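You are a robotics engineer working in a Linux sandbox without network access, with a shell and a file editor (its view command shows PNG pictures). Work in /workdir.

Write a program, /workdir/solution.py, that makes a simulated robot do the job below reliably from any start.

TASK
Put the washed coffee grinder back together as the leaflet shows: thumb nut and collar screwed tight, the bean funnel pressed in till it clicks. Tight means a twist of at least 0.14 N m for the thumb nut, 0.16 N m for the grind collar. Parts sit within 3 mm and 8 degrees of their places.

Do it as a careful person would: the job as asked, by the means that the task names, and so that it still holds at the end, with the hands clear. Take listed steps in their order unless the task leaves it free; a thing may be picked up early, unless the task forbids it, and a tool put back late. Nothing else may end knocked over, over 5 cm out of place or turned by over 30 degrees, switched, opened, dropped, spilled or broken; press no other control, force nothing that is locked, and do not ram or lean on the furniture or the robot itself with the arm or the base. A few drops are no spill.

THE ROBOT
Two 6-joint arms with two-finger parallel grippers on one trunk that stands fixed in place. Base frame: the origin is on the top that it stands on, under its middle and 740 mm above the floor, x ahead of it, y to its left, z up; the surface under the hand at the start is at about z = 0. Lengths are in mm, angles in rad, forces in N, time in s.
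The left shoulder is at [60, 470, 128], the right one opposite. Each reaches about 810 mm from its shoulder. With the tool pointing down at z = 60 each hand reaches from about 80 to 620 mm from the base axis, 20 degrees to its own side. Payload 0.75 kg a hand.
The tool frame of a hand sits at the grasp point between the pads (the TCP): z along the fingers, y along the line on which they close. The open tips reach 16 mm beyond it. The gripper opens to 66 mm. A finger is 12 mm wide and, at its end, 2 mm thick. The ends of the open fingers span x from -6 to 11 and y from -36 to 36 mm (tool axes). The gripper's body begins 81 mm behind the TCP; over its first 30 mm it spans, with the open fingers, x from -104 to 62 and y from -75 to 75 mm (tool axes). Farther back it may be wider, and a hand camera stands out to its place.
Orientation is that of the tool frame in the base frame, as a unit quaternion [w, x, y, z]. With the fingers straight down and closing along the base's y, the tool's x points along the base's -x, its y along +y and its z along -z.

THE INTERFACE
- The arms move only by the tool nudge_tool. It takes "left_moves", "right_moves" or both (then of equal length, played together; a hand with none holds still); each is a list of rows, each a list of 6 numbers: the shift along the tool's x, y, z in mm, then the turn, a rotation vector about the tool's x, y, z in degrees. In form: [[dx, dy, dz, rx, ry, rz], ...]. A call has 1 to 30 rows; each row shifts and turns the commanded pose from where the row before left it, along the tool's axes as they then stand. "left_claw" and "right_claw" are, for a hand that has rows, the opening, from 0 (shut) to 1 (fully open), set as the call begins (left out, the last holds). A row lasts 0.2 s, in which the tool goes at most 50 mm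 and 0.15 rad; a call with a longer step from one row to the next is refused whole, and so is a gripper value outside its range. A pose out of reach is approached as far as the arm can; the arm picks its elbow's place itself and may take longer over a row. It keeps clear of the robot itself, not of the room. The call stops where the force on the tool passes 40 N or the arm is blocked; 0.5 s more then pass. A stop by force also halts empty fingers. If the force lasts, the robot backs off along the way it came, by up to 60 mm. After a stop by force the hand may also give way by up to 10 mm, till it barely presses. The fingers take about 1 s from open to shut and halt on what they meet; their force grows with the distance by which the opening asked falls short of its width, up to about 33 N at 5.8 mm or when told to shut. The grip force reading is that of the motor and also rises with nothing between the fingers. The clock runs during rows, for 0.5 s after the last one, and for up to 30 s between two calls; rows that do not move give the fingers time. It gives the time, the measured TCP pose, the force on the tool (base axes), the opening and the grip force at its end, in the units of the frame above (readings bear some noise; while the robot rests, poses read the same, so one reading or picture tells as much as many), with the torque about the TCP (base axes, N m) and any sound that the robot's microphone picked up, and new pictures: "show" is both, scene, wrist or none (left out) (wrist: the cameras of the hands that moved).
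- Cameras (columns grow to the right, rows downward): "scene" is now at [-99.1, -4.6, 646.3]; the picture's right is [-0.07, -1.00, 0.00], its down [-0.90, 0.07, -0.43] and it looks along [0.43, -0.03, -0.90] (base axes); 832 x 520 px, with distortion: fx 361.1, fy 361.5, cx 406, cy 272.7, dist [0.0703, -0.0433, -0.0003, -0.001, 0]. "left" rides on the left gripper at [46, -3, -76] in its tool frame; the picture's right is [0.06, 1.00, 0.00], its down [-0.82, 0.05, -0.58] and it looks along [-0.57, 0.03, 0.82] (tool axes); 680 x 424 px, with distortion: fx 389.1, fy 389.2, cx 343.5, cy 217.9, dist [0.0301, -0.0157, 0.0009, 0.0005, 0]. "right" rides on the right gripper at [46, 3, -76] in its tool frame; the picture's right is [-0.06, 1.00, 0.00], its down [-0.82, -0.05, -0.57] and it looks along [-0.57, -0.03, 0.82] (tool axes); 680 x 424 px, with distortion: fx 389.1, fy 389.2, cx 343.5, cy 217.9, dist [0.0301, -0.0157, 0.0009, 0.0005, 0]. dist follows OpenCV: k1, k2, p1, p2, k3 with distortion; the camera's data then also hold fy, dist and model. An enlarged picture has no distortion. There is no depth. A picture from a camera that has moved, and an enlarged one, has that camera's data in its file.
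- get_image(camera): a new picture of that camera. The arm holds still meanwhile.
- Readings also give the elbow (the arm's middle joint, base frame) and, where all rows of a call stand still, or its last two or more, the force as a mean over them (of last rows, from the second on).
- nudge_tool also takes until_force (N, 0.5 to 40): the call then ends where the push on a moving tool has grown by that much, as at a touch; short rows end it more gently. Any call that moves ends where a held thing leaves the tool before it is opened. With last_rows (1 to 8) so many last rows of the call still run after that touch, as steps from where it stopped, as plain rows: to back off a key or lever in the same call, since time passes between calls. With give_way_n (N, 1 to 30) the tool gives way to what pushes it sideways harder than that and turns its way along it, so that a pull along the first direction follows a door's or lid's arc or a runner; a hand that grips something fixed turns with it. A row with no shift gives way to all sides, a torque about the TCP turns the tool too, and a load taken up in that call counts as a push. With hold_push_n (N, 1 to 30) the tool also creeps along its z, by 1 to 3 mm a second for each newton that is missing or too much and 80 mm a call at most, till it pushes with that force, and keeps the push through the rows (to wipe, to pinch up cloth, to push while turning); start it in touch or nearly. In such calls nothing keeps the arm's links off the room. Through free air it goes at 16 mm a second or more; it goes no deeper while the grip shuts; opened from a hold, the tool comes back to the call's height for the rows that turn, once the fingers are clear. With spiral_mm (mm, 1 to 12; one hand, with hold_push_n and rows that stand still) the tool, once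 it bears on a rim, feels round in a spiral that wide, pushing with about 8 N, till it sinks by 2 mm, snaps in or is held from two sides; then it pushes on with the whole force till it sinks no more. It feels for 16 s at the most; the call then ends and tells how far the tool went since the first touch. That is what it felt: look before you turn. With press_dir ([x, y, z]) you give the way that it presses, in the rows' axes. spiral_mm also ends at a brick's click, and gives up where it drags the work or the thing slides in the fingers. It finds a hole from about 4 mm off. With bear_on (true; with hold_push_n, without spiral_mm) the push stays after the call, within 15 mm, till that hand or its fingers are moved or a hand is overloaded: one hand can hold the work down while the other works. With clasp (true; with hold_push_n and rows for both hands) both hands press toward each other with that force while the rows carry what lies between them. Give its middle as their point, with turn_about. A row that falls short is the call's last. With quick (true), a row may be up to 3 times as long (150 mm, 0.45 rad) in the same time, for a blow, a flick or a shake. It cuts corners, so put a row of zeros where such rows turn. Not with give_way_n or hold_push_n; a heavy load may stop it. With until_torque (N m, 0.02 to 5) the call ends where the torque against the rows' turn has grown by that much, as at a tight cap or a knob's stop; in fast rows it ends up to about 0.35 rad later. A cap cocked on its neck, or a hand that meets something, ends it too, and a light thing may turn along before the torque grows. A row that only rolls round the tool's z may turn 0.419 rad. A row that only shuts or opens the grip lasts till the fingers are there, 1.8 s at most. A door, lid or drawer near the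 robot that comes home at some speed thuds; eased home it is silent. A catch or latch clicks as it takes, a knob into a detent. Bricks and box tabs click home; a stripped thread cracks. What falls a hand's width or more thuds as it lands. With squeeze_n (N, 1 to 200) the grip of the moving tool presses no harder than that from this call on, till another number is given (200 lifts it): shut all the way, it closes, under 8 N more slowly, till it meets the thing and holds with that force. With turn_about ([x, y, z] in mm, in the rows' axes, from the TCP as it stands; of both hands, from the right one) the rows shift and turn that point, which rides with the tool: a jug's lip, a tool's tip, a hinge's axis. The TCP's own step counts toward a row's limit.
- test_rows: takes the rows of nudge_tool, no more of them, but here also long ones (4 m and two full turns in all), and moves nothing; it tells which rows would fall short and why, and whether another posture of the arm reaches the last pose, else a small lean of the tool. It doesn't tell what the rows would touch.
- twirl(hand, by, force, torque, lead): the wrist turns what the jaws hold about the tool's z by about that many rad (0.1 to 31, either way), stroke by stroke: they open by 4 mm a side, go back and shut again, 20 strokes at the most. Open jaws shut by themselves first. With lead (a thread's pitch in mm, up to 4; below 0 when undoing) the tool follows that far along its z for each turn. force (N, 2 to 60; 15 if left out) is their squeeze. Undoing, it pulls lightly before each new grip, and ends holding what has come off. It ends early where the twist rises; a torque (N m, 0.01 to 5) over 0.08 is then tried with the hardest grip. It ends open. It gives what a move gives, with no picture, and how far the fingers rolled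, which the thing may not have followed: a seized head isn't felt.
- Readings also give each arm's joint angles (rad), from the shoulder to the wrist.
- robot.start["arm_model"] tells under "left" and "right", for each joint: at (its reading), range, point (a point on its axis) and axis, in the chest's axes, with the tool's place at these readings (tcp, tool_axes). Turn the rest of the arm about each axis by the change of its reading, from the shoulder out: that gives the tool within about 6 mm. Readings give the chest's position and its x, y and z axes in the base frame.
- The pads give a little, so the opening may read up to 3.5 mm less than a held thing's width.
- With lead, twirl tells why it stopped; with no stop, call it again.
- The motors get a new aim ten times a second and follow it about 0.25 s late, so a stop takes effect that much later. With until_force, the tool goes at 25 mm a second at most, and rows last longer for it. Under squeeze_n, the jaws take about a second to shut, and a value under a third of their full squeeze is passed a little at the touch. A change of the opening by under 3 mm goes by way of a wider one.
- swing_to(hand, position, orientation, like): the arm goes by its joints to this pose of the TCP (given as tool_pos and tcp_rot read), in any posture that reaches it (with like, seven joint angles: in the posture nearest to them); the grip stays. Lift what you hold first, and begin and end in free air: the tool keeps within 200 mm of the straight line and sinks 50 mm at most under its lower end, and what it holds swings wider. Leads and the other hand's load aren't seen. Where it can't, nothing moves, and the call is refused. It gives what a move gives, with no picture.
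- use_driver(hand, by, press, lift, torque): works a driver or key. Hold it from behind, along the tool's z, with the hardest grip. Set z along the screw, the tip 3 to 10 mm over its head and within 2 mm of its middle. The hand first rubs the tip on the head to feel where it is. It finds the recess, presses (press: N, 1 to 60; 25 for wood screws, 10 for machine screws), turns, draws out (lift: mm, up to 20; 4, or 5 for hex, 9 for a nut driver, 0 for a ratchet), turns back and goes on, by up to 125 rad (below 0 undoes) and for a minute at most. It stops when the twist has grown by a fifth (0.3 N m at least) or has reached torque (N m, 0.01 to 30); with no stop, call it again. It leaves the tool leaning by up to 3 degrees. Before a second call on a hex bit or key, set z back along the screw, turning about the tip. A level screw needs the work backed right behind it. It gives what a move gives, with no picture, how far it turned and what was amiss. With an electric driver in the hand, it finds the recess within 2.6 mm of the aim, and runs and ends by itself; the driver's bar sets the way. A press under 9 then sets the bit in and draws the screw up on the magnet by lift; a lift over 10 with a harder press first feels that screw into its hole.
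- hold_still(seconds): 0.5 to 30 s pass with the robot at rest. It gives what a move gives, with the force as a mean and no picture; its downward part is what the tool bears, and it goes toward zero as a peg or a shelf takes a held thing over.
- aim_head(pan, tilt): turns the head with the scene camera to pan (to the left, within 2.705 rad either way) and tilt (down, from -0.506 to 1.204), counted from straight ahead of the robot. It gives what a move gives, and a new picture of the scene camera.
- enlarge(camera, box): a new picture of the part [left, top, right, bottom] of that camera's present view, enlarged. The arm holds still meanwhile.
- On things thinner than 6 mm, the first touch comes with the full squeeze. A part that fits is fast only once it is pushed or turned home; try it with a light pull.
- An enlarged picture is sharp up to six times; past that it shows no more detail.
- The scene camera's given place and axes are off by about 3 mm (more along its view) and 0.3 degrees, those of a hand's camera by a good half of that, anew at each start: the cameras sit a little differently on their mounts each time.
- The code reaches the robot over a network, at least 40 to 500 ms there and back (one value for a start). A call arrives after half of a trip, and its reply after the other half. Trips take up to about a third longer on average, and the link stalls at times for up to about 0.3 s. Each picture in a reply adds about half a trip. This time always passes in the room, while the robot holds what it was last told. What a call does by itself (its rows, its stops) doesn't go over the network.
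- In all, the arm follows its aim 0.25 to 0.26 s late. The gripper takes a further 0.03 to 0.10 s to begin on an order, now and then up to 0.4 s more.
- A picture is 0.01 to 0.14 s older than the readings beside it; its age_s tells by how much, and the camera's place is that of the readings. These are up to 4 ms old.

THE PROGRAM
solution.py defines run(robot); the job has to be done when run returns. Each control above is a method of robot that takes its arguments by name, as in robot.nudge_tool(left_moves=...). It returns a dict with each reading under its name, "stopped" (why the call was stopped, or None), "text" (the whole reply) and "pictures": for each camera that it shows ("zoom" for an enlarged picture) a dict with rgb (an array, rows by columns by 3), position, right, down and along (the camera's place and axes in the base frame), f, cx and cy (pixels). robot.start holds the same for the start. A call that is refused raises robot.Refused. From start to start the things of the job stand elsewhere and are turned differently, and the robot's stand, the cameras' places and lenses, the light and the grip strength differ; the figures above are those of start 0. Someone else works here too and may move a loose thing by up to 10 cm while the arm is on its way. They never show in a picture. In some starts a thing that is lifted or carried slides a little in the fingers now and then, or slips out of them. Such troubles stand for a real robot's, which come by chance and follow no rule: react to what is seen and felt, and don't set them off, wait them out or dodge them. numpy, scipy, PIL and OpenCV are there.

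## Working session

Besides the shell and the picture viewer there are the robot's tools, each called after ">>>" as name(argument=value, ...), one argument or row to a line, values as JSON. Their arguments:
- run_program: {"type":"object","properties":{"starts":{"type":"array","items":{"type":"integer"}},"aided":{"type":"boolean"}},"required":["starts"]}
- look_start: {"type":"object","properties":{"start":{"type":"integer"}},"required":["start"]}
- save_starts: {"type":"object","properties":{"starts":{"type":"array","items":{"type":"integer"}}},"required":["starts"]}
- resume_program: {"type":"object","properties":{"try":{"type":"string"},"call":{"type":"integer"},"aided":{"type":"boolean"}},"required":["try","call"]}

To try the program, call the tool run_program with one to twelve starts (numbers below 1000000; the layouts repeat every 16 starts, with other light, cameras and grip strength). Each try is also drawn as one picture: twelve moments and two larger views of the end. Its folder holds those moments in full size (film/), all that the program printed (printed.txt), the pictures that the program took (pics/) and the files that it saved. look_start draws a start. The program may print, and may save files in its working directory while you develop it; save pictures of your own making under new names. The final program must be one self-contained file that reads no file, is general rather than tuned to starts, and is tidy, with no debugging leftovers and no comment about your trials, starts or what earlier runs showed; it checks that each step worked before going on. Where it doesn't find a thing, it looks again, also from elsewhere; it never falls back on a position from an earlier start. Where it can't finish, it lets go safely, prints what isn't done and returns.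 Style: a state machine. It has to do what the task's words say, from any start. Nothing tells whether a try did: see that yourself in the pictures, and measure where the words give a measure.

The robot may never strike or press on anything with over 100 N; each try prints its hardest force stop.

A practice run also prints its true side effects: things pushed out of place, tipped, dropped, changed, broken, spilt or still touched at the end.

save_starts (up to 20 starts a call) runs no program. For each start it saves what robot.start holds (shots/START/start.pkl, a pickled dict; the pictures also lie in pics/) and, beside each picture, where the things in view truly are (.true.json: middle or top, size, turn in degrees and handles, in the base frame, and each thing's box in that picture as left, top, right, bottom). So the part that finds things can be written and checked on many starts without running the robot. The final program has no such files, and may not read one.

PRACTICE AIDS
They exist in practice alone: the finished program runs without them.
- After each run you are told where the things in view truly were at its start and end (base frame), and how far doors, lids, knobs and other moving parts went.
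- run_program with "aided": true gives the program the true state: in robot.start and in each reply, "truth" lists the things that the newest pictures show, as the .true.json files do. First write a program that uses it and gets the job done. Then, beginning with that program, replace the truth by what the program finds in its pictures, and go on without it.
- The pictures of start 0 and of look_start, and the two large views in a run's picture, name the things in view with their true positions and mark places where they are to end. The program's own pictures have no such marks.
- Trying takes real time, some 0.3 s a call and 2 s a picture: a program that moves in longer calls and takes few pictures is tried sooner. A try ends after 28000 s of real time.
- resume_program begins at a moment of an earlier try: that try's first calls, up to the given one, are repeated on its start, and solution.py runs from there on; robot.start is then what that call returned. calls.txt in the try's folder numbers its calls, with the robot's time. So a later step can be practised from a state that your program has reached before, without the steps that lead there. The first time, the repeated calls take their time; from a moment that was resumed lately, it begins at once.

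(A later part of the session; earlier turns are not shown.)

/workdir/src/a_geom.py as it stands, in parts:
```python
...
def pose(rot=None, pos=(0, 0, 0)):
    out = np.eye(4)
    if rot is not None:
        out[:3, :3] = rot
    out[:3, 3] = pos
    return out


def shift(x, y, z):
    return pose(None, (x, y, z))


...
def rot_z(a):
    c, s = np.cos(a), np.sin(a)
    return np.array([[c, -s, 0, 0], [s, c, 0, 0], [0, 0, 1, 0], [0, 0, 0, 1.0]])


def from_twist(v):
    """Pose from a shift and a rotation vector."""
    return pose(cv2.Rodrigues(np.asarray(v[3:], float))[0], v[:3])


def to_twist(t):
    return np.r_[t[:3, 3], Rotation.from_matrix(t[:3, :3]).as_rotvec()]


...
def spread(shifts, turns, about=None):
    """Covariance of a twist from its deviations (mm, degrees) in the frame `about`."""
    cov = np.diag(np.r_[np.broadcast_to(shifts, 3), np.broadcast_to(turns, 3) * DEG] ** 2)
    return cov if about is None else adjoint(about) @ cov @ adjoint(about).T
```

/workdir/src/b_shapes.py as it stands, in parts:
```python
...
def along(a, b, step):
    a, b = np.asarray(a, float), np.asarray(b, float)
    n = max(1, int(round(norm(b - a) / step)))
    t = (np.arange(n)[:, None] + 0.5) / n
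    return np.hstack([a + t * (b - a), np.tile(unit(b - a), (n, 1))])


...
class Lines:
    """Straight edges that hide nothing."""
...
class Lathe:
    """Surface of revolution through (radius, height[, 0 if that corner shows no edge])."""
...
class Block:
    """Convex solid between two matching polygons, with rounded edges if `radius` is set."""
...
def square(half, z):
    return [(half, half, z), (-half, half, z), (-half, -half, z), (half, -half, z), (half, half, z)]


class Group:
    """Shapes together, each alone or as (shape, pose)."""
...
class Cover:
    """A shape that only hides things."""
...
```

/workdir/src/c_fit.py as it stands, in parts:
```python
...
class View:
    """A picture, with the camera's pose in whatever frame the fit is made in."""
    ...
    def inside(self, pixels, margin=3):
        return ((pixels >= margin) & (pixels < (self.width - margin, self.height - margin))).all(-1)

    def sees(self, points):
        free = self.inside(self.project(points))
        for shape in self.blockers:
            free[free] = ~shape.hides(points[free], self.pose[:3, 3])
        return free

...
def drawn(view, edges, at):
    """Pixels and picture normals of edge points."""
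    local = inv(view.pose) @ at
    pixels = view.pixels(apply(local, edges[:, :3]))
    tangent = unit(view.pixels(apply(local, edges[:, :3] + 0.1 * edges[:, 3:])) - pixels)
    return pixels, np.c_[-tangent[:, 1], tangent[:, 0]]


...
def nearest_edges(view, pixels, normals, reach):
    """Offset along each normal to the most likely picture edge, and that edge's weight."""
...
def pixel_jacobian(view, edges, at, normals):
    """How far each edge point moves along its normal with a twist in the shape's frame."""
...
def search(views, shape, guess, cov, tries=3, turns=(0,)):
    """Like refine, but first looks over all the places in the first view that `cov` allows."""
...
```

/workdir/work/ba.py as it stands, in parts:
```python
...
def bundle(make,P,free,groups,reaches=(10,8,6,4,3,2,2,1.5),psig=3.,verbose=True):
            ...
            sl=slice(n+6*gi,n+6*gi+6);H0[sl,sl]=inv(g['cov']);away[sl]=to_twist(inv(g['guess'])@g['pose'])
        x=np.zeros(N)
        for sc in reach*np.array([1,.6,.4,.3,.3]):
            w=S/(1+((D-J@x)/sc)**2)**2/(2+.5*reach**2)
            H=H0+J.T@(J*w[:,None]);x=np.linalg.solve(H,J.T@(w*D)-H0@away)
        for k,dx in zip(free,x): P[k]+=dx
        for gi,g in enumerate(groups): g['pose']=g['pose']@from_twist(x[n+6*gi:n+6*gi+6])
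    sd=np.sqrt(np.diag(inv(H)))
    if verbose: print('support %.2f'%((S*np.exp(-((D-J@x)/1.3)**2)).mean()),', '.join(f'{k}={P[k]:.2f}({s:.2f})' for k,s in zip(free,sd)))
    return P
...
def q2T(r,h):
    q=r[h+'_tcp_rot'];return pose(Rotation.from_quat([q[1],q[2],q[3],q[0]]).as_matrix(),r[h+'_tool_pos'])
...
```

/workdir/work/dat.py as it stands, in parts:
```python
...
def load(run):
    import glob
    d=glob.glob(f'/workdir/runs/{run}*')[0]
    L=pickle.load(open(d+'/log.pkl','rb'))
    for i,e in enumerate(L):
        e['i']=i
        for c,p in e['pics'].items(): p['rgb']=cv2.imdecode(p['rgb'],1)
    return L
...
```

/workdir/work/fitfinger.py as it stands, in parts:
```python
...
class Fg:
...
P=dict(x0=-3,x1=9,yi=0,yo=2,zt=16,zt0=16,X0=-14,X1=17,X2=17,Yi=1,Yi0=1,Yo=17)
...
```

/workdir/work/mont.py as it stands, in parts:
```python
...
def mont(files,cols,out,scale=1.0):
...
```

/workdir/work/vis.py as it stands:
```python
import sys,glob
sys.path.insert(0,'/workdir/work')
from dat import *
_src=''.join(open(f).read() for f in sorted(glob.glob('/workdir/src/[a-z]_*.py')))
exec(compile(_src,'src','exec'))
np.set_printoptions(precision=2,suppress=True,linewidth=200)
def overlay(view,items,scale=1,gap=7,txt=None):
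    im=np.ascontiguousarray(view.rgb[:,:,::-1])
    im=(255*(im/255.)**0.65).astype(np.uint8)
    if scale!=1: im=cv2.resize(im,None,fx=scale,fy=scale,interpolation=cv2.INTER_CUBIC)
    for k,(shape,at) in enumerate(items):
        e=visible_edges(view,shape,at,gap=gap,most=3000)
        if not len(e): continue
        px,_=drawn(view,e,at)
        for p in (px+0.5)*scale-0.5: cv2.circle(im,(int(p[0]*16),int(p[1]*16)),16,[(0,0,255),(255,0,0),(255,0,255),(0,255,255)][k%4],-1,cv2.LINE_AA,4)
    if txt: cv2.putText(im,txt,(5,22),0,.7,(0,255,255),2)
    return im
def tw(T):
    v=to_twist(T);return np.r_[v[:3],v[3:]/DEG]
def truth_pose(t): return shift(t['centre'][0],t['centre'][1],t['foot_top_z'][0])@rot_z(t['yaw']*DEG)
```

```bash
cd /workdir; cat > work/fitfinger2.py <<'E'
exec(open('work/fitfinger.py').read().split("L=load")[0])
def relview(p,T):
    v=View(p);v.pose=inv(T)@v.pose;return v
out=[]
for s in (0,5,9):
  for h in('left','right'):
    d=pickle.load(open(f'shots/{s}/start.pkl','rb'));v=relview(d['pictures'][h],q2T(d,h))
    print(s,h,v.pose[:3,3],v.focal,v.centre,v.pose[:3,2],d[h+'_finger_gap'])
    out.append(overlay(v,[(Fg(P,66),np.eye(4))])[60:330,100:600])
mont(out,2,'work/m1.png',1.5)
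E
python3 work/fitfinger2.py
```

```text
0 left [ 45.1   -2.14 -76.58] [389.1 389.2] [343.5 217.9] [-0.57  0.03  0.82] 66.1
0 right [ 46.3    1.86 -76.06] [389.1 389.2] [343.5 217.9] [-0.57 -0.04  0.82] 66.1
5 left [ 48.41  -2.83 -76.75] [389.1 389.2] [343.5 217.9] [-0.57  0.04  0.82] 65.9
5 right [ 45.93   3.76 -76.36] [389.1 389.2] [343.5 217.9] [-0.57 -0.03  0.82] 65.9
9 left [ 47.26  -4.88 -76.37] [389.1 389.2] [343.5 217.9] [-0.57  0.03  0.82] 66.0
9 right [ 47.38   3.26 -76.14] [389.1 389.2] [343.5 217.9] [-0.57 -0.03  0.82] 66.0
```

View /workdir/work/m1.png

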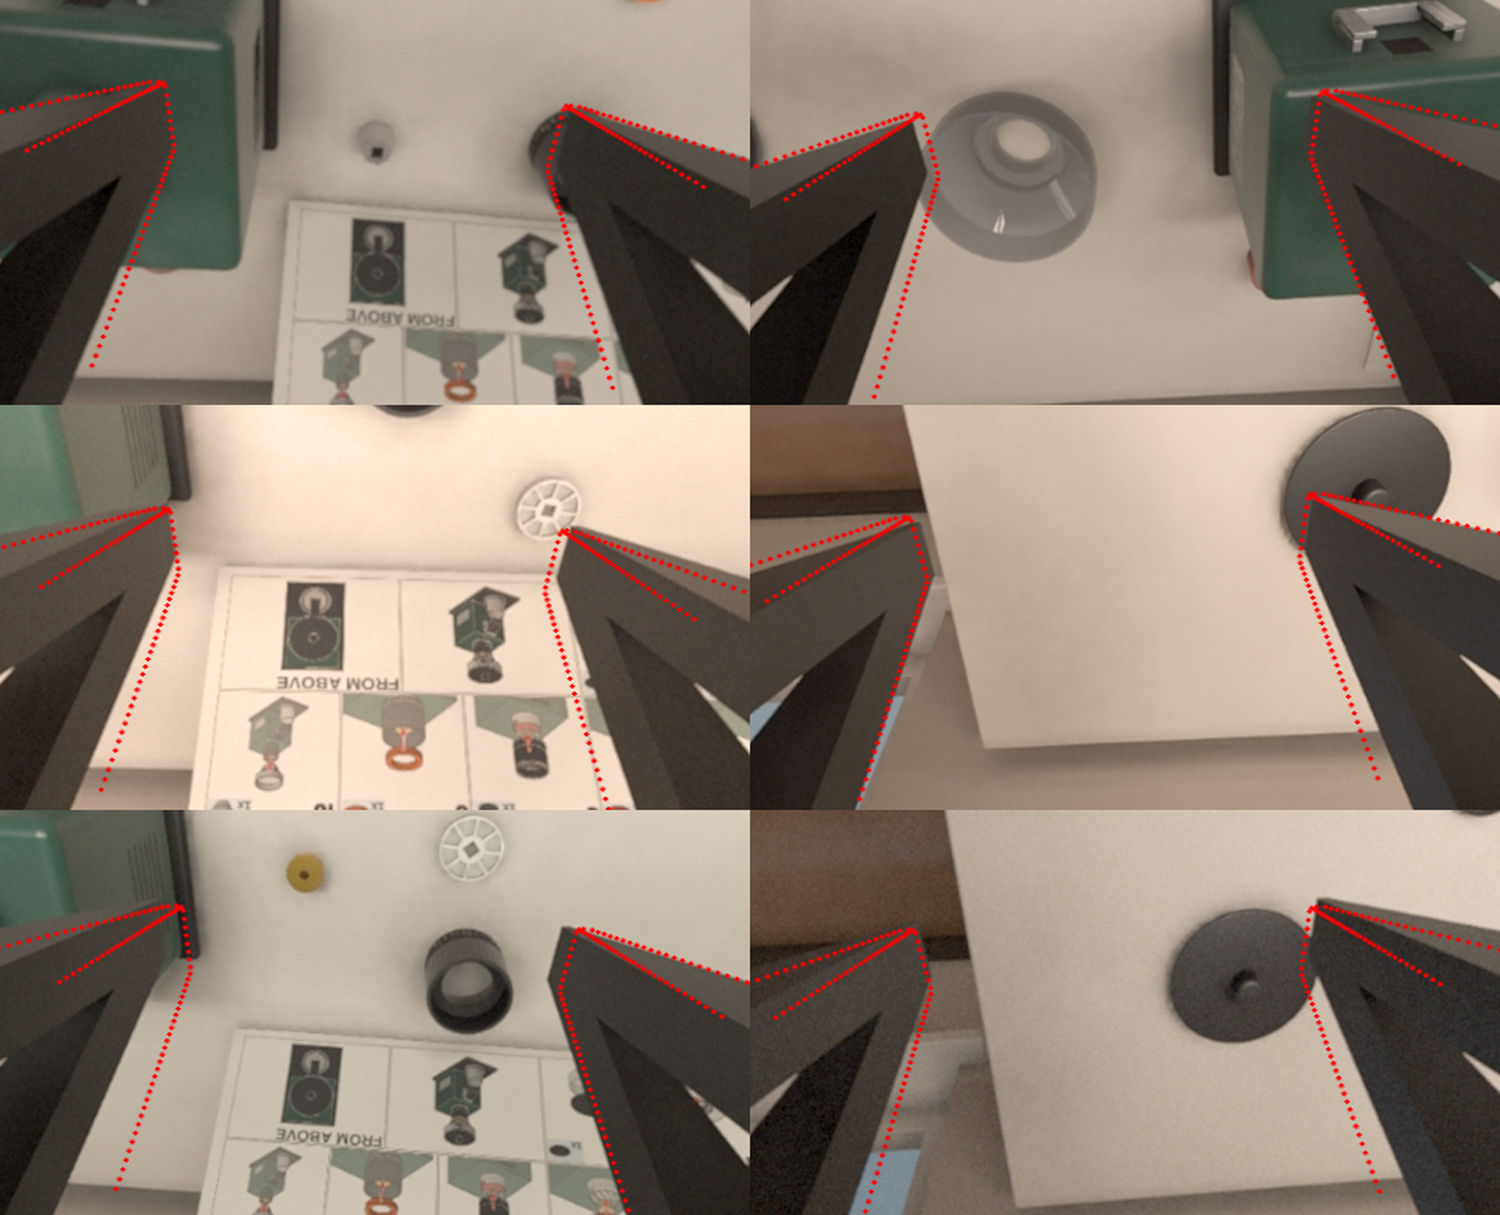

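```bash
cd /workdir; cat > work/fitfinger3.py <<'E'
exec(open('work/fitfinger.py').read().split("L=load")[0])
def relview(p,T):
    v=View(p);v.pose=inv(T)@v.pose;return v
from scipy.optimize import least_squares
P.update(X0=-16,X1=20,X2=20,Yo=16,yi=-.5,yo=1.5,x0=0,x1=11,zt=13,zt0=13)
G=[]
for s in range(16):
  for h in('left','right'):
    d=pickle.load(open(f'shots/{s}/start.pkl','rb'));v=relview(d['pictures'][h],q2T(d,h))
    G.append(dict(views=[(v,66.)],cam=v.pose,name=(s,h)))
L=load('005')
for h in('left','right'):
    vs=[]
    for e in L:
        if e['tag']=='fingers':
            for c,p in e['pics'].items():
                if (c if c!='zoom' else e['k']['camera'])==h and e['state'][h+'_finger_gap']>10: vs.append((relview(p,q2T(e['state'],h)),e['state'][h+'_finger_gap']))
    G.append(dict(views=vs,cam=vs[0][0].pose,name=('multi',h)))
for g in G:
    g['cov']=spread(1.7,.2,g['cam']);v,gap=g['views'][0]
    g['pose']=search([v],Fg(P,gap),np.eye(4),g['cov']).pose
keys=list(P);n=len(keys);P0=dict(P)
def ed(P,gap):
    return np.vstack([along(a,b,norm(np.subtract(a,b))/k) for ln in Fg(P,gap).g.members for (a,b),k in zip(ln[0].pairs,(16,6,1,16,16))])
for reach in (10,8,6,5,4,3,3,2,2,1.5):
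    J=[];D=[];S=[];N=n+6*len(G)
    for gi,g in enumerate(G):
        for v,gap in g['views']:
            E=ed(P,gap);px,nn=drawn(v,E,g['pose']);m=v.inside(px);d,s=nearest_edges(v,px,nn,reach)
            j=np.zeros((len(E),N));j[:,n+6*gi:n+6*gi+6]=pixel_jacobian(v,E,g['pose'],nn)
            for k,key in enumerate(keys): j[:,k]=((drawn(v,ed({**P,key:P[key]+.02},gap),g['pose'])[0]-px)*nn).sum(1)/.02
            J.append(j);D.append(d);S.append(s*m)
    J=np.vstack(J);D=np.concatenate(D);S=np.concatenate(S)
    H0=np.zeros((N,N));away=np.zeros(N);H0[:n,:n]=np.eye(n)/36;away[:n]=[P[k]-P0[k] for k in keys]
    for gi,g in enumerate(G):
        sl=slice(n+6*gi,n+6*gi+6);H0[sl,sl]=inv(g['cov']);away[sl]=to_twist(g['pose'])
    x=np.zeros(N)
    for sc in reach*np.array([1,.6,.4,.3]):
        w=S/(1+((D-J@x)/sc)**2)**2/(.3+.5*reach**2);H=H0+J.T@(J*w[:,None]);x=np.linalg.solve(H,J.T@(w*D)-H0@away)
    for k,dx in zip(keys,x): P[k]+=dx
    for gi,g in enumerate(G): g['pose']=g['pose']@from_twist(x[n+6*gi:n+6*gi+6])
sd=np.sqrt(np.diag(inv(H)))
print((S*np.exp(-((D-J@x)/1.3)**2)).mean(),', '.join(f'{k}={P[k]:.2f}({s:.2f})' for k,s in zip(keys,sd)))
A=np.array([np.r_[g['cam'][:3,3],(inv(g['pose'])@g['cam'])[:3,3],tw(g['pose'])[3:]] for g in G])
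for h in(0,1): print(A[h:32:2].mean(0),A[h:32:2].std(0),(A[h:32:2,3:6]-A[h:32:2,:3]).std(0))
print(A[[10,11,32,33]])
E
python3 work/fitfinger3.py
```

```text
0.8443461557439507 x0=-1.31(0.30), x1=8.62(0.30), yi=-0.12(0.04), yo=1.48(0.09), zt=15.51(0.33), zt0=15.53(0.32), X0=-15.30(0.37), X1=16.23(0.29), X2=16.67(0.31), Yi=4.29(0.10), Yi0=3.61(0.11), Yo=19.20(0.43)
[ 46.36  -2.64 -76.47  45.9   -2.4  -75.95  -0.03   0.01   0.09] [1.31 0.97 0.21 1.62 0.77 2.06 0.06 0.04 0.11] [1.99 1.18 2.13]
[ 46.37   2.8  -76.3   47.02   3.06 -76.94   0.04  -0.01  -0.06] [0.48 0.69 0.13 1.2  0.67 1.94 0.06 0.05 0.12] [1.42 1.18 1.91]
[[ 48.41  -2.83 -76.75  46.02  -3.24 -74.5   -0.1    0.04   0.1 ]
 [ 45.93   3.76 -76.36  46.71   2.72 -77.33   0.05   0.02  -0.21]
 [ 48.56  -2.77 -76.66  46.05  -2.65 -74.31  -0.33   0.03  -0.03]
 [ 45.93   3.76 -76.36  46.52   2.6  -77.04   0.1   -0.03  -0.21]]
```

```bash
cd /workdir
cat > src/d_models.py <<'E'
# ---------------------------------------------------------------- the grinder and its parts
# The grinder's frame lies on the table under its middle, x toward its back.  A part's
# frame lies in the middle of its underside.

SHAFT_X, CUP_X, FRONT_X = 35.1, -63.2, -15.0
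COLUMN_TOP, HOLDER_TOP, NOTCH_FLOOR, STUD_TOP = 155.0, 177.0, 168.0, 198.0


def around(shape, count):
    return [(shape, rot_z(2 * PI * k / count)) for k in range(count)]


def holder_rim(radius, z):
    """One half of the sixteen-sided rim of the burr holder, from notch to notch."""
    corner, last = radius / np.cos(PI / 16), 3 * PI / 8
    end = np.array([5.7, (radius - 5.7 * np.cos(last)) / np.sin(last), z])
    corners = [(corner * np.cos(a), corner * np.sin(a), z) for a in (np.arange(6) - 2.5) * PI / 8]
    return [end * (1, -1, 1), *corners, end]


def make_holder():
    outer = holder_rim(24.55, HOLDER_TOP)
    notches = [[p, (p[0], p[1], NOTCH_FLOOR)] for p in (outer[0], outer[-1])]
    rim = Lines(outer, holder_rim(23.25, HOLDER_TOP), holder_rim(22.45, 175.95), *notches)
    wall = box((22.5, 24.5), (-4.7, 4.7), (NOTCH_FLOOR, 176.2), drawn=False)
    well = Lathe([(22.5, COLUMN_TOP), (22.5, NOTCH_FLOOR), (24.5, NOTCH_FLOOR), (24.5, COLUMN_TOP)])
    shaft = Lines(*[[(x, y, COLUMN_TOP), (x, y, 183)] for x, y, _ in square(3.93, 0)[:4]])
    return Group(*around(rim, 2), *[w for k, w in enumerate(around(wall, 16)) if k % 8 != 4],
                 Cover(well), shaft, box((-4, 4), (-4, 4), (COLUMN_TOP, 185), drawn=False),
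                 Lathe([(2.95, 186, 0), (2.95, 196.3, 0), (1.95, STUD_TOP), (0, STUD_TOP)]))


def make_body():
    rails = [box((-23.4, FRONT_X), (-22.5, 22.5), (95.7, 99.3))]
    for side in (-1, 1):
        rails += [box((-23.4, -20.8), (13.55 * side, 22.5 * side), (99.3, 129.6)),
                  box((-20.8, FRONT_X), (19.1 * side, 22.5 * side), (99.3, 129.6))]
    outlet = [(-15.3, y, 128.7 + 9.15 * z / 8.15) for y, z, _ in square(8.15, 0)]
    label = [(47.5 + 36 * x, -60.4, 59.7 + 19.8 * z) for x, z, _ in square(1, 0)]
    cup_ring = Lathe([(31.95, 14, 0), (31.95, 25.3), (36.2, 25.3), (36.2, 14, 0)], outline=False)
    return Group(box((-115, 115), (-70, 70), (1, 14), 3),
                 box((FRONT_X, 110.15), (-60.1, 60.1), (15, COLUMN_TOP), 8.67),
                 (cup_ring, shift(CUP_X, 0, 0)), (make_holder(), shift(SHAFT_X, 0, 0)),
                 Lines(outlet, label), *rails)


def make_wheel():
    spoke = Lines(*[[(10, y, 9), (18.5, y, 9)] for y in (-0.9, 0.9)])
    return Group(Lathe([(21.05, 0), (21.05, 9), (19.4, 9), (19.4, 0, 0)]),
                 Lathe([(9, 0, 0), (9, 9), (0, 9)], outline=False), Lines(square(4.27, 9)),
                 *around(spoke, 8))


def make_chute():
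    def slab(outline):
        return Block(*[[(x, y, z) for y, z in outline] for x in (-11.9, 11.9)], 1.7)

    return Group(box((-18, 18), (23.5, 27), (0, 44)),
                 slab([(23.5, 15.8), (23.5, 40.4), (-13, 35), (-27, 25.9), (-27, 13), (-7.4, 13)]),
                 slab([(-27, 0), (-7.4, 0), (-7.4, 15), (-27, 15)]))


def make_fingers(gap):
    """The edges of the fingers that the hand's camera sees."""
    paths = []
    for side in (-1, 1):
        low, high, outer, low_root, high_root, outer_root = [
            (x, side * (gap / 2 + y), z) for x, y, z in (
                (-1.3, -0.1, 15.5), (8.6, -0.1, 15.5), (8.6, 1.5, 15.5),
                (-15.3, 3.6, -25), (16.2, 4.3, -25), (16.7, 19.2, -25))]
        paths += [[low_root, low, high, outer, outer_root], [high, high_root]]
    return Lines(*paths)


def finger_cover(gap):
    """What the fingers hide, with a rim to spare."""
    def finger(side):
        y = gap / 2
        return Block([(x, side * (y + d), 16.5) for x, d in ((-2, -0.8), (9.6, -0.8), (9.6, 2), (-2, 2))],
                     [(x, side * (y + d), -62) for x, d in ((-30, 6), (25, 6), (25, 38), (-30, 38))],
                     drawn=False)

    return Group(finger(-1), finger(1))


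BODY = make_body()
SHAPES = {
    "cup": Lathe([(29, 0), (29, 62), (27.9, 62), (27.9, 3), (0, 3)]),
    "chute": make_chute(),
    "wheel": make_wheel(),
    "cone": Group(Lathe([(14.4, 0), (14.1, 8.9, 0), (10, 22), (0, 22)]), Lines(square(4.33, 22))),
    "nut": Lathe([(12.2, 0), (12.8, 12, 0), (12.2, 14), (3.15, 14), (3.15, 0, 0)]),
    "ring": Group(Lathe([(21.9, 0), (21.9, 23), (16.5, 23), (16.4, 0)]),
                  *around(box((21, 24.85), (-4.45, 4.45), (0.5, 7.9)), 2)),
    "collar": Lathe([(29.4, 0), (29.4, 54), (26.7, 54), (26.7, 34.6, 0), (17.9, 34.6), (17.9, 24.5),
                     (25, 24.5, 0), (25, 0, 0)]),
    "seal": Lathe([(25.1, 0), (25.1, 9), (17.9, 9), (17.9, 0), (25.1, 0)]),
    "funnel": Group(Lathe([(25, 0), (25, 16, 0), (34, 16), (34, 28), (55.2, 52), (55.2, 80)], False),
                    Lathe([(52.6, 80), (52.6, 52, 0), (31, 28, 0), (31, 20), (21, 20), (21, 0)],
                          False, False)),
    "guard": Group(Lathe([(29.8, 0), (29.8, 5), (25.4, 5), (25.4, 0)]),
                   Lathe([(16, 0), (16, 5), (7, 5, 0), (7, 53.5), (0, 55)])),
    "lid": Lathe([(52, 0), (52, 7.9, 0), (56.7, 7.9), (56.7, 11.6), (10.5, 11.6, 0), (10.5, 30.5),
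                  (0, 31)]),
}


E
python3 - <<'E'
import sys; sys.path.insert(0,'work')
from ba import *
HB=[((-32,32),(-75,75),(-104,-80)),((-106,-58),(-23,23),(-140,-90)),((-62,25),(-28,28),(-215,-100)),((34,62),(-12,12),(-102,-72)),((-30,30),(-50,50),(-80,-58))]
HAND=Group(*[box(*b) for b in HB])
class NoHide:
    def __init__(s,g): s.edges=g.edges
    def hides(s,p,e): return np.zeros(len(p),bool)
def leaf(P): return Lines([(P['x0'],y,z) if z<1 else (P['x1'],y,z) for y,z in((-210,0),(210,0),(210,265),(-210,265),(-210,0))])
ims=[]
for s,crop in((3,(200,0,640,260)),(4,(180,0,620,260)),(5,(60,60,500,320)),(2,(60,0,500,260))):
    d=pickle.load(open(f'shots/{s}/start.pkl','rb'));v=View(d['pictures']['scene'])
    it=[(NoHide(HAND),q2T(d,h)) for h in('left','right')]
    t=[t for t in json.load(open(f'shots/{s}/pics/000_scene.true.json'))['things'] if t['name']=='leaflet'] if (json:=__import__('json')) else 0
    if t: it.append((leaf(dict(x0=-96,x1=20)),truth_pose(t[0])@rot_z(PI/2)))
    im=overlay(v,it,2.2,gap=3);ims.append(im[int(crop[1]*2.2):int(crop[3]*2.2),int(crop[0]*2.2):int(crop[2]*2.2)])
mont(ims,2,'work/m1.png')
E
```

```text
(no output)
```

View /workdir/work/m1.png

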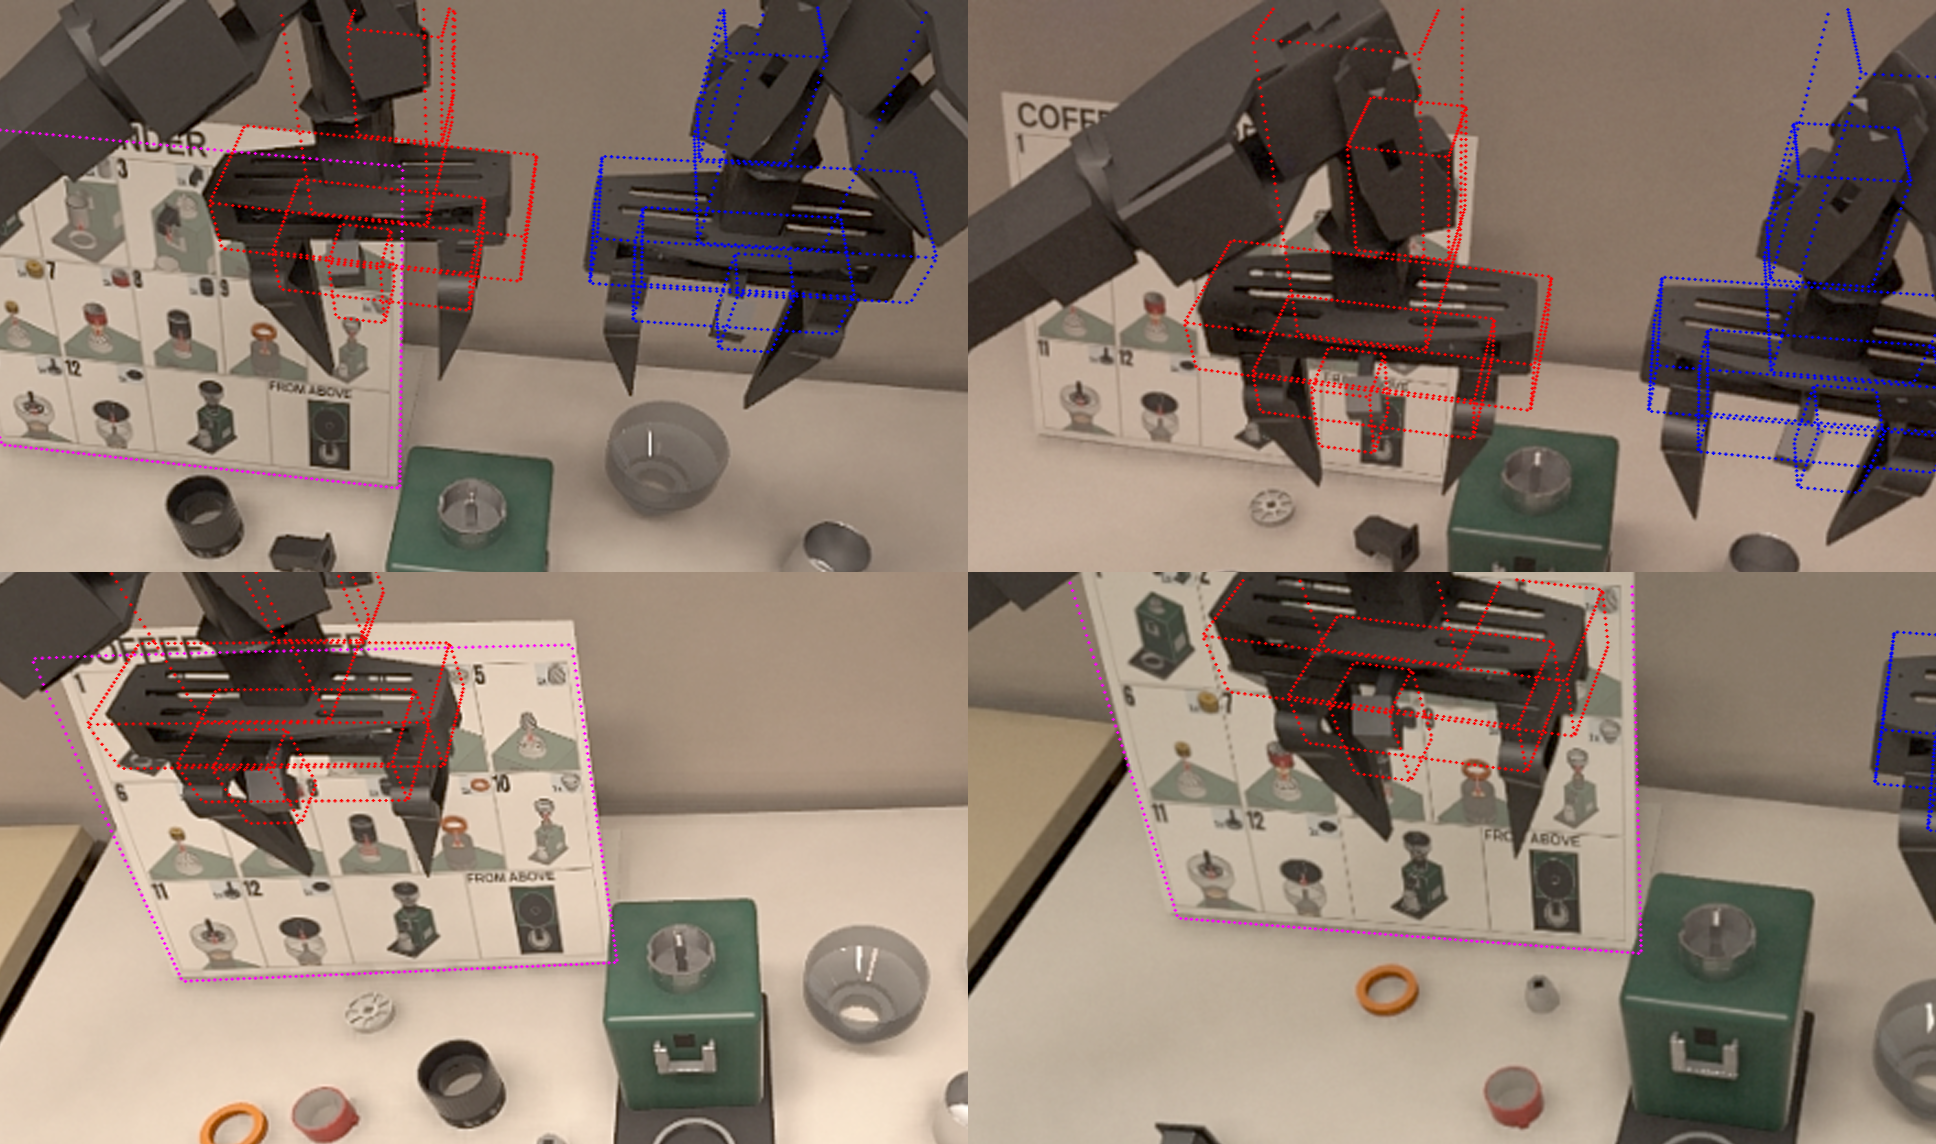

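```bash
cd /workdir; ls; ls src work runs; wc -l src/* work/*.py
```

```text
pics
runs
shots
solution.py
src
start0
work
runs:
002_start0
003_start5
004_start11
004_start9
005_start5

src:
a_geom.py
b_shapes.py
c_fit.py
d_models.py

work:
Pbody.pkl
Pbody2.pkl
an3.py
ba.py
base.py
dat.py
e1.py
e2.py
e3.py
fitbody.py
fitbody2.py
fitbody3.py
fitbody4.py
fitfinger.py
fitfinger2.py
fitfinger3.py
fitparts.py
m1.png
m2.png
mont.py
vis.py
   90 src/a_geom.py
  173 src/b_shapes.py
  203 src/c_fit.py
  107 src/d_models.py
   18 work/an3.py
   56 work/ba.py
   87 work/base.py
   12 work/dat.py
   37 work/e1.py
   56 work/e2.py
   34 work/e3.py
   20 work/fitbody.py
   10 work/fitbody2.py
   36 work/fitbody3.py
   48 work/fitbody4.py
   36 work/fitfinger.py
   10 work/fitfinger2.py
   46 work/fitfinger3.py
   46 work/fitparts.py
   12 work/mont.py
   20 work/vis.py
 1157 total
```

```bash
cd /workdir; cat src/a_geom.py src/b_shapes.py
```

```text
"""Puts the washed coffee grinder back together with two arms.

Lengths are in mm and angles in rad.  Poses are 4x4 matrices.  Parts and the
grinder are located by fitting their edges to the pictures; the hands are then
steered by what their own cameras see.
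"""
import cv2
import numpy as np
from scipy.spatial.transform import Rotation

# ---------------------------------------------------------------- poses

PI = np.pi
DEG = PI / 180
inv = np.linalg.inv
norm = np.linalg.norm


def pose(rot=None, pos=(0, 0, 0)):
    out = np.eye(4)
    if rot is not None:
        out[:3, :3] = rot
    out[:3, 3] = pos
    return out


def shift(x, y, z):
    return pose(None, (x, y, z))


def rot_x(a):
    c, s = np.cos(a), np.sin(a)
    return np.array([[1, 0, 0, 0], [0, c, -s, 0], [0, s, c, 0], [0, 0, 0, 1.0]])


def rot_y(a):
    c, s = np.cos(a), np.sin(a)
    return np.array([[c, 0, s, 0], [0, 1, 0, 0], [-s, 0, c, 0], [0, 0, 0, 1.0]])


def rot_z(a):
    c, s = np.cos(a), np.sin(a)
    return np.array([[c, -s, 0, 0], [s, c, 0, 0], [0, 0, 1, 0], [0, 0, 0, 1.0]])


def from_twist(v):
    """Pose from a shift and a rotation vector."""
    return pose(cv2.Rodrigues(np.asarray(v[3:], float))[0], v[:3])


def to_twist(t):
    return np.r_[t[:3, 3], Rotation.from_matrix(t[:3, :3]).as_rotvec()]


def skew(v):
    return np.array([[0, -v[2], v[1]], [v[2], 0, -v[0]], [-v[1], v[0], 0.0]])


def adjoint(t):
    """Carries small twists from the frame t into its parent frame."""
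    rot = t[:3, :3]
    return np.block([[rot, skew(t[:3, 3]) @ rot], [np.zeros((3, 3)), rot]])


def apply(t, points):
    return np.asarray(points, float) @ t[:3, :3].T + t[:3, 3]


def unit(v):
    return v / np.maximum(norm(v, axis=-1, keepdims=True), 1e-9)


def wrap(a, period=2 * PI):
    return (a + period / 2) % period - period / 2


def yaw_of(t):
    return np.arctan2(t[1, 0] - t[0, 1], t[0, 0] + t[1, 1])


def tilt_of(t):
    return np.arccos(np.clip(t[2, 2], -1, 1))


def spread(shifts, turns, about=None):
    """Covariance of a twist from its deviations (mm, degrees) in the frame `about`."""
    cov = np.diag(np.r_[np.broadcast_to(shifts, 3), np.broadcast_to(turns, 3) * DEG] ** 2)
    return cov if about is None else adjoint(about) @ cov @ adjoint(about).T


# ---------------------------------------------------------------- shapes
# Every shape gives points on its edges as seen from an eye, with their
# tangents, and tells which points it hides from that eye.

GRAZE = 0.8


def along(a, b, step):
    a, b = np.asarray(a, float), np.asarray(b, float)
    n = max(1, int(round(norm(b - a) / step)))
    t = (np.arange(n)[:, None] + 0.5) / n
    return np.hstack([a + t * (b - a), np.tile(unit(b - a), (n, 1))])


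def stack(blocks):
    return np.vstack(list(blocks) + [np.zeros((0, 6))])


class Lines:
    """Straight edges that hide nothing."""

    def __init__(self, *paths):
        self.pairs = [pair for path in paths for pair in zip(path, path[1:])]

    def edges(self, eye, step):
        return stack(along(a, b, step) for a, b in self.pairs)

    def hides(self, points, eye):
        return np.zeros(len(points), bool)


class Lathe:
    """Surface of revolution through (radius, height[, 0 if that corner shows no edge])."""

    def __init__(self, profile, solid=True, outline=True):
        self.rings = [p[:2] for p in profile if p[0] > 0 and (len(p) < 3 or p[2])]
        self.rings = list(dict.fromkeys(self.rings))
        self.bands = [(*a[:2], *b[:2]) for a, b in zip(profile, profile[1:])]
        self.solid, self.outline = solid, outline

    def edges(self, eye, step):
        out = []
        for r, z in self.rings:
            n = max(12, int(2 * PI * r / step))
            a = (np.arange(n) + 0.5) * 2 * PI / n
            c, s = np.cos(a), np.sin(a)
            out.append(np.c_[r * c, r * s, 0 * c + z, -s, c, 0 * c])
        reach, toward = np.hypot(eye[0], eye[1]), np.arctan2(eye[1], eye[0])
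        for r0, z0, r1, z1 in self.bands if self.outline else ():
            if abs(z1 - z0) < 1.5:
                continue
            at_eye = r0 + (r1 - r0) * (eye[2] - z0) / (z1 - z0)
            if abs(at_eye) < reach:
                for side in (-1, 1):
                    a = toward + side * np.arccos(at_eye / reach)
                    c, s = np.cos(a), np.sin(a)
                    out.append(along((r0 * c, r0 * s, z0), (r1 * c, r1 * s, z1), step))
        return stack(out)

    def hides(self, points, eye):
        hit = np.zeros(len(points), bool)
        if not self.solid:
            return hit
        (x, y, z), (dx, dy, dz) = points.T, unit(eye - points).T
        far = norm(eye - points, axis=1)
        with np.errstate(all="ignore"):
            for r0, z0, r1, z1 in self.bands:
                if z0 == z1:
                    t = (z0 - z) / dz
                    r = np.hypot(x + t * dx, y + t * dy)
                    hit |= (t > GRAZE) & (t < far) & ((r - r0) * (r - r1) < 0)
                    continue
                k = (r1 - r0) / (z1 - z0)
                r = r0 + k * (z - z0)
                a = dx * dx + dy * dy - (k * dz) ** 2
                b = x * dx + y * dy - k * dz * r
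                root = np.sqrt(b * b - a * (x * x + y * y - r * r))
                for t in ((root - b) / a, (-root - b) / a):
                    hit |= (t > GRAZE) & (t < far) & ((z + t * dz - z0) * (z + t * dz - z1) < 0)
        return hit


class Block:
    """Convex solid between two matching polygons, with rounded edges if `radius` is set."""

    def __init__(self, low, high, radius=0.0, drawn=True):
        low, high = np.asarray(low, float), np.asarray(high, float)
        n, middle = len(low), (low.mean(0) + high.mean(0)) / 2
        faces = [low, high] + [np.array([low[i], low[(i + 1) % n], high[(i + 1) % n], high[i]])
                               for i in range(n)]
        normals = []
        for face in faces:
            normal = unit(np.cross(face, np.roll(face, -1, 0)).sum(0))
            normals.append(normal * np.sign(normal @ (face.mean(0) - middle)))
        self.normals = np.array(normals)
        self.offsets = np.array([v @ face.mean(0) for v, face in zip(normals, faces)])
        self.radius, self.sides = radius, []
        for i in range(n if drawn else 0):
            j = (i + 1) % n
            self.sides += [(low[i], low[j], 0, i + 2), (high[i], high[j], 1, i + 2),
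                           (low[j], high[j], i + 2, j + 2)]

    def edges(self, eye, step):
        out = []
        facing = self.normals @ eye > self.offsets
        for a, b, i, j in self.sides:
            if not self.radius:
                if facing[i] or facing[j]:
                    out.append(along(a, b, step))
            elif facing[i] != facing[j]:
                mean = unit(self.normals[i] + self.normals[j])
                inward = mean * self.radius / (mean @ self.normals[i])
                axis = unit(b - a)
                ray = eye - a + inward
                ray = ray - axis * (ray @ axis)
                side = unit(np.cross(axis, ray))
                sine = min(1.0, self.radius / norm(ray))
                normal = side * np.sign(side @ mean) * np.sqrt(1 - sine ** 2) + unit(ray) * sine
                move = normal * self.radius - inward
                trim = axis * min(self.radius, norm(b - a) / 3)
                out.append(along(a + move + trim, b + move - trim, step))
        return stack(out)

    def hides(self, points, eye):
        rays = eye - points
        slope = rays @ self.normals.T
        depth = self.offsets - 0.42 * self.radius - 0.1 - points @ self.normals.T
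        t = depth / np.where(np.abs(slope) < 1e-9, 1e-9, slope)
        enter = np.where(slope < 0, t, 0).max(1).clip(0)
        leave = np.where(slope >= 0, t, 1).min(1).clip(None, 1)
        return leave > enter


def box(xs, ys, zs, radius=0.0, drawn=True):
    corners = [(xs[0], ys[0]), (xs[1], ys[0]), (xs[1], ys[1]), (xs[0], ys[1])]
    return Block(*[[(x, y, z) for x, y in corners] for z in zs], radius, drawn)


def square(half, z):
    return [(half, half, z), (-half, half, z), (-half, -half, z), (half, -half, z), (half, half, z)]


class Group:
    """Shapes together, each alone or as (shape, pose)."""

    def __init__(self, *members):
        pairs = [m if isinstance(m, tuple) else (m, np.eye(4)) for m in members]
        self.members = [(shape, t, inv(t)) for shape, t in pairs]

    def edges(self, eye, step):
        out = []
        for shape, t, back in self.members:
            e = shape.edges(apply(back, eye), step)
            out.append(np.hstack([apply(t, e[:, :3]), e[:, 3:] @ t[:3, :3].T]))
        return stack(out)

    def hides(self, points, eye):
        hit = np.zeros(len(points), bool)
        for shape, _, back in self.members:
            hit |= shape.hides(apply(back, points), apply(back, eye))
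        return hit


class Cover:
    """A shape that only hides things."""

    def __init__(self, shape):
        self.hides = shape.hides

    def edges(self, eye, step):
        return stack([])
```

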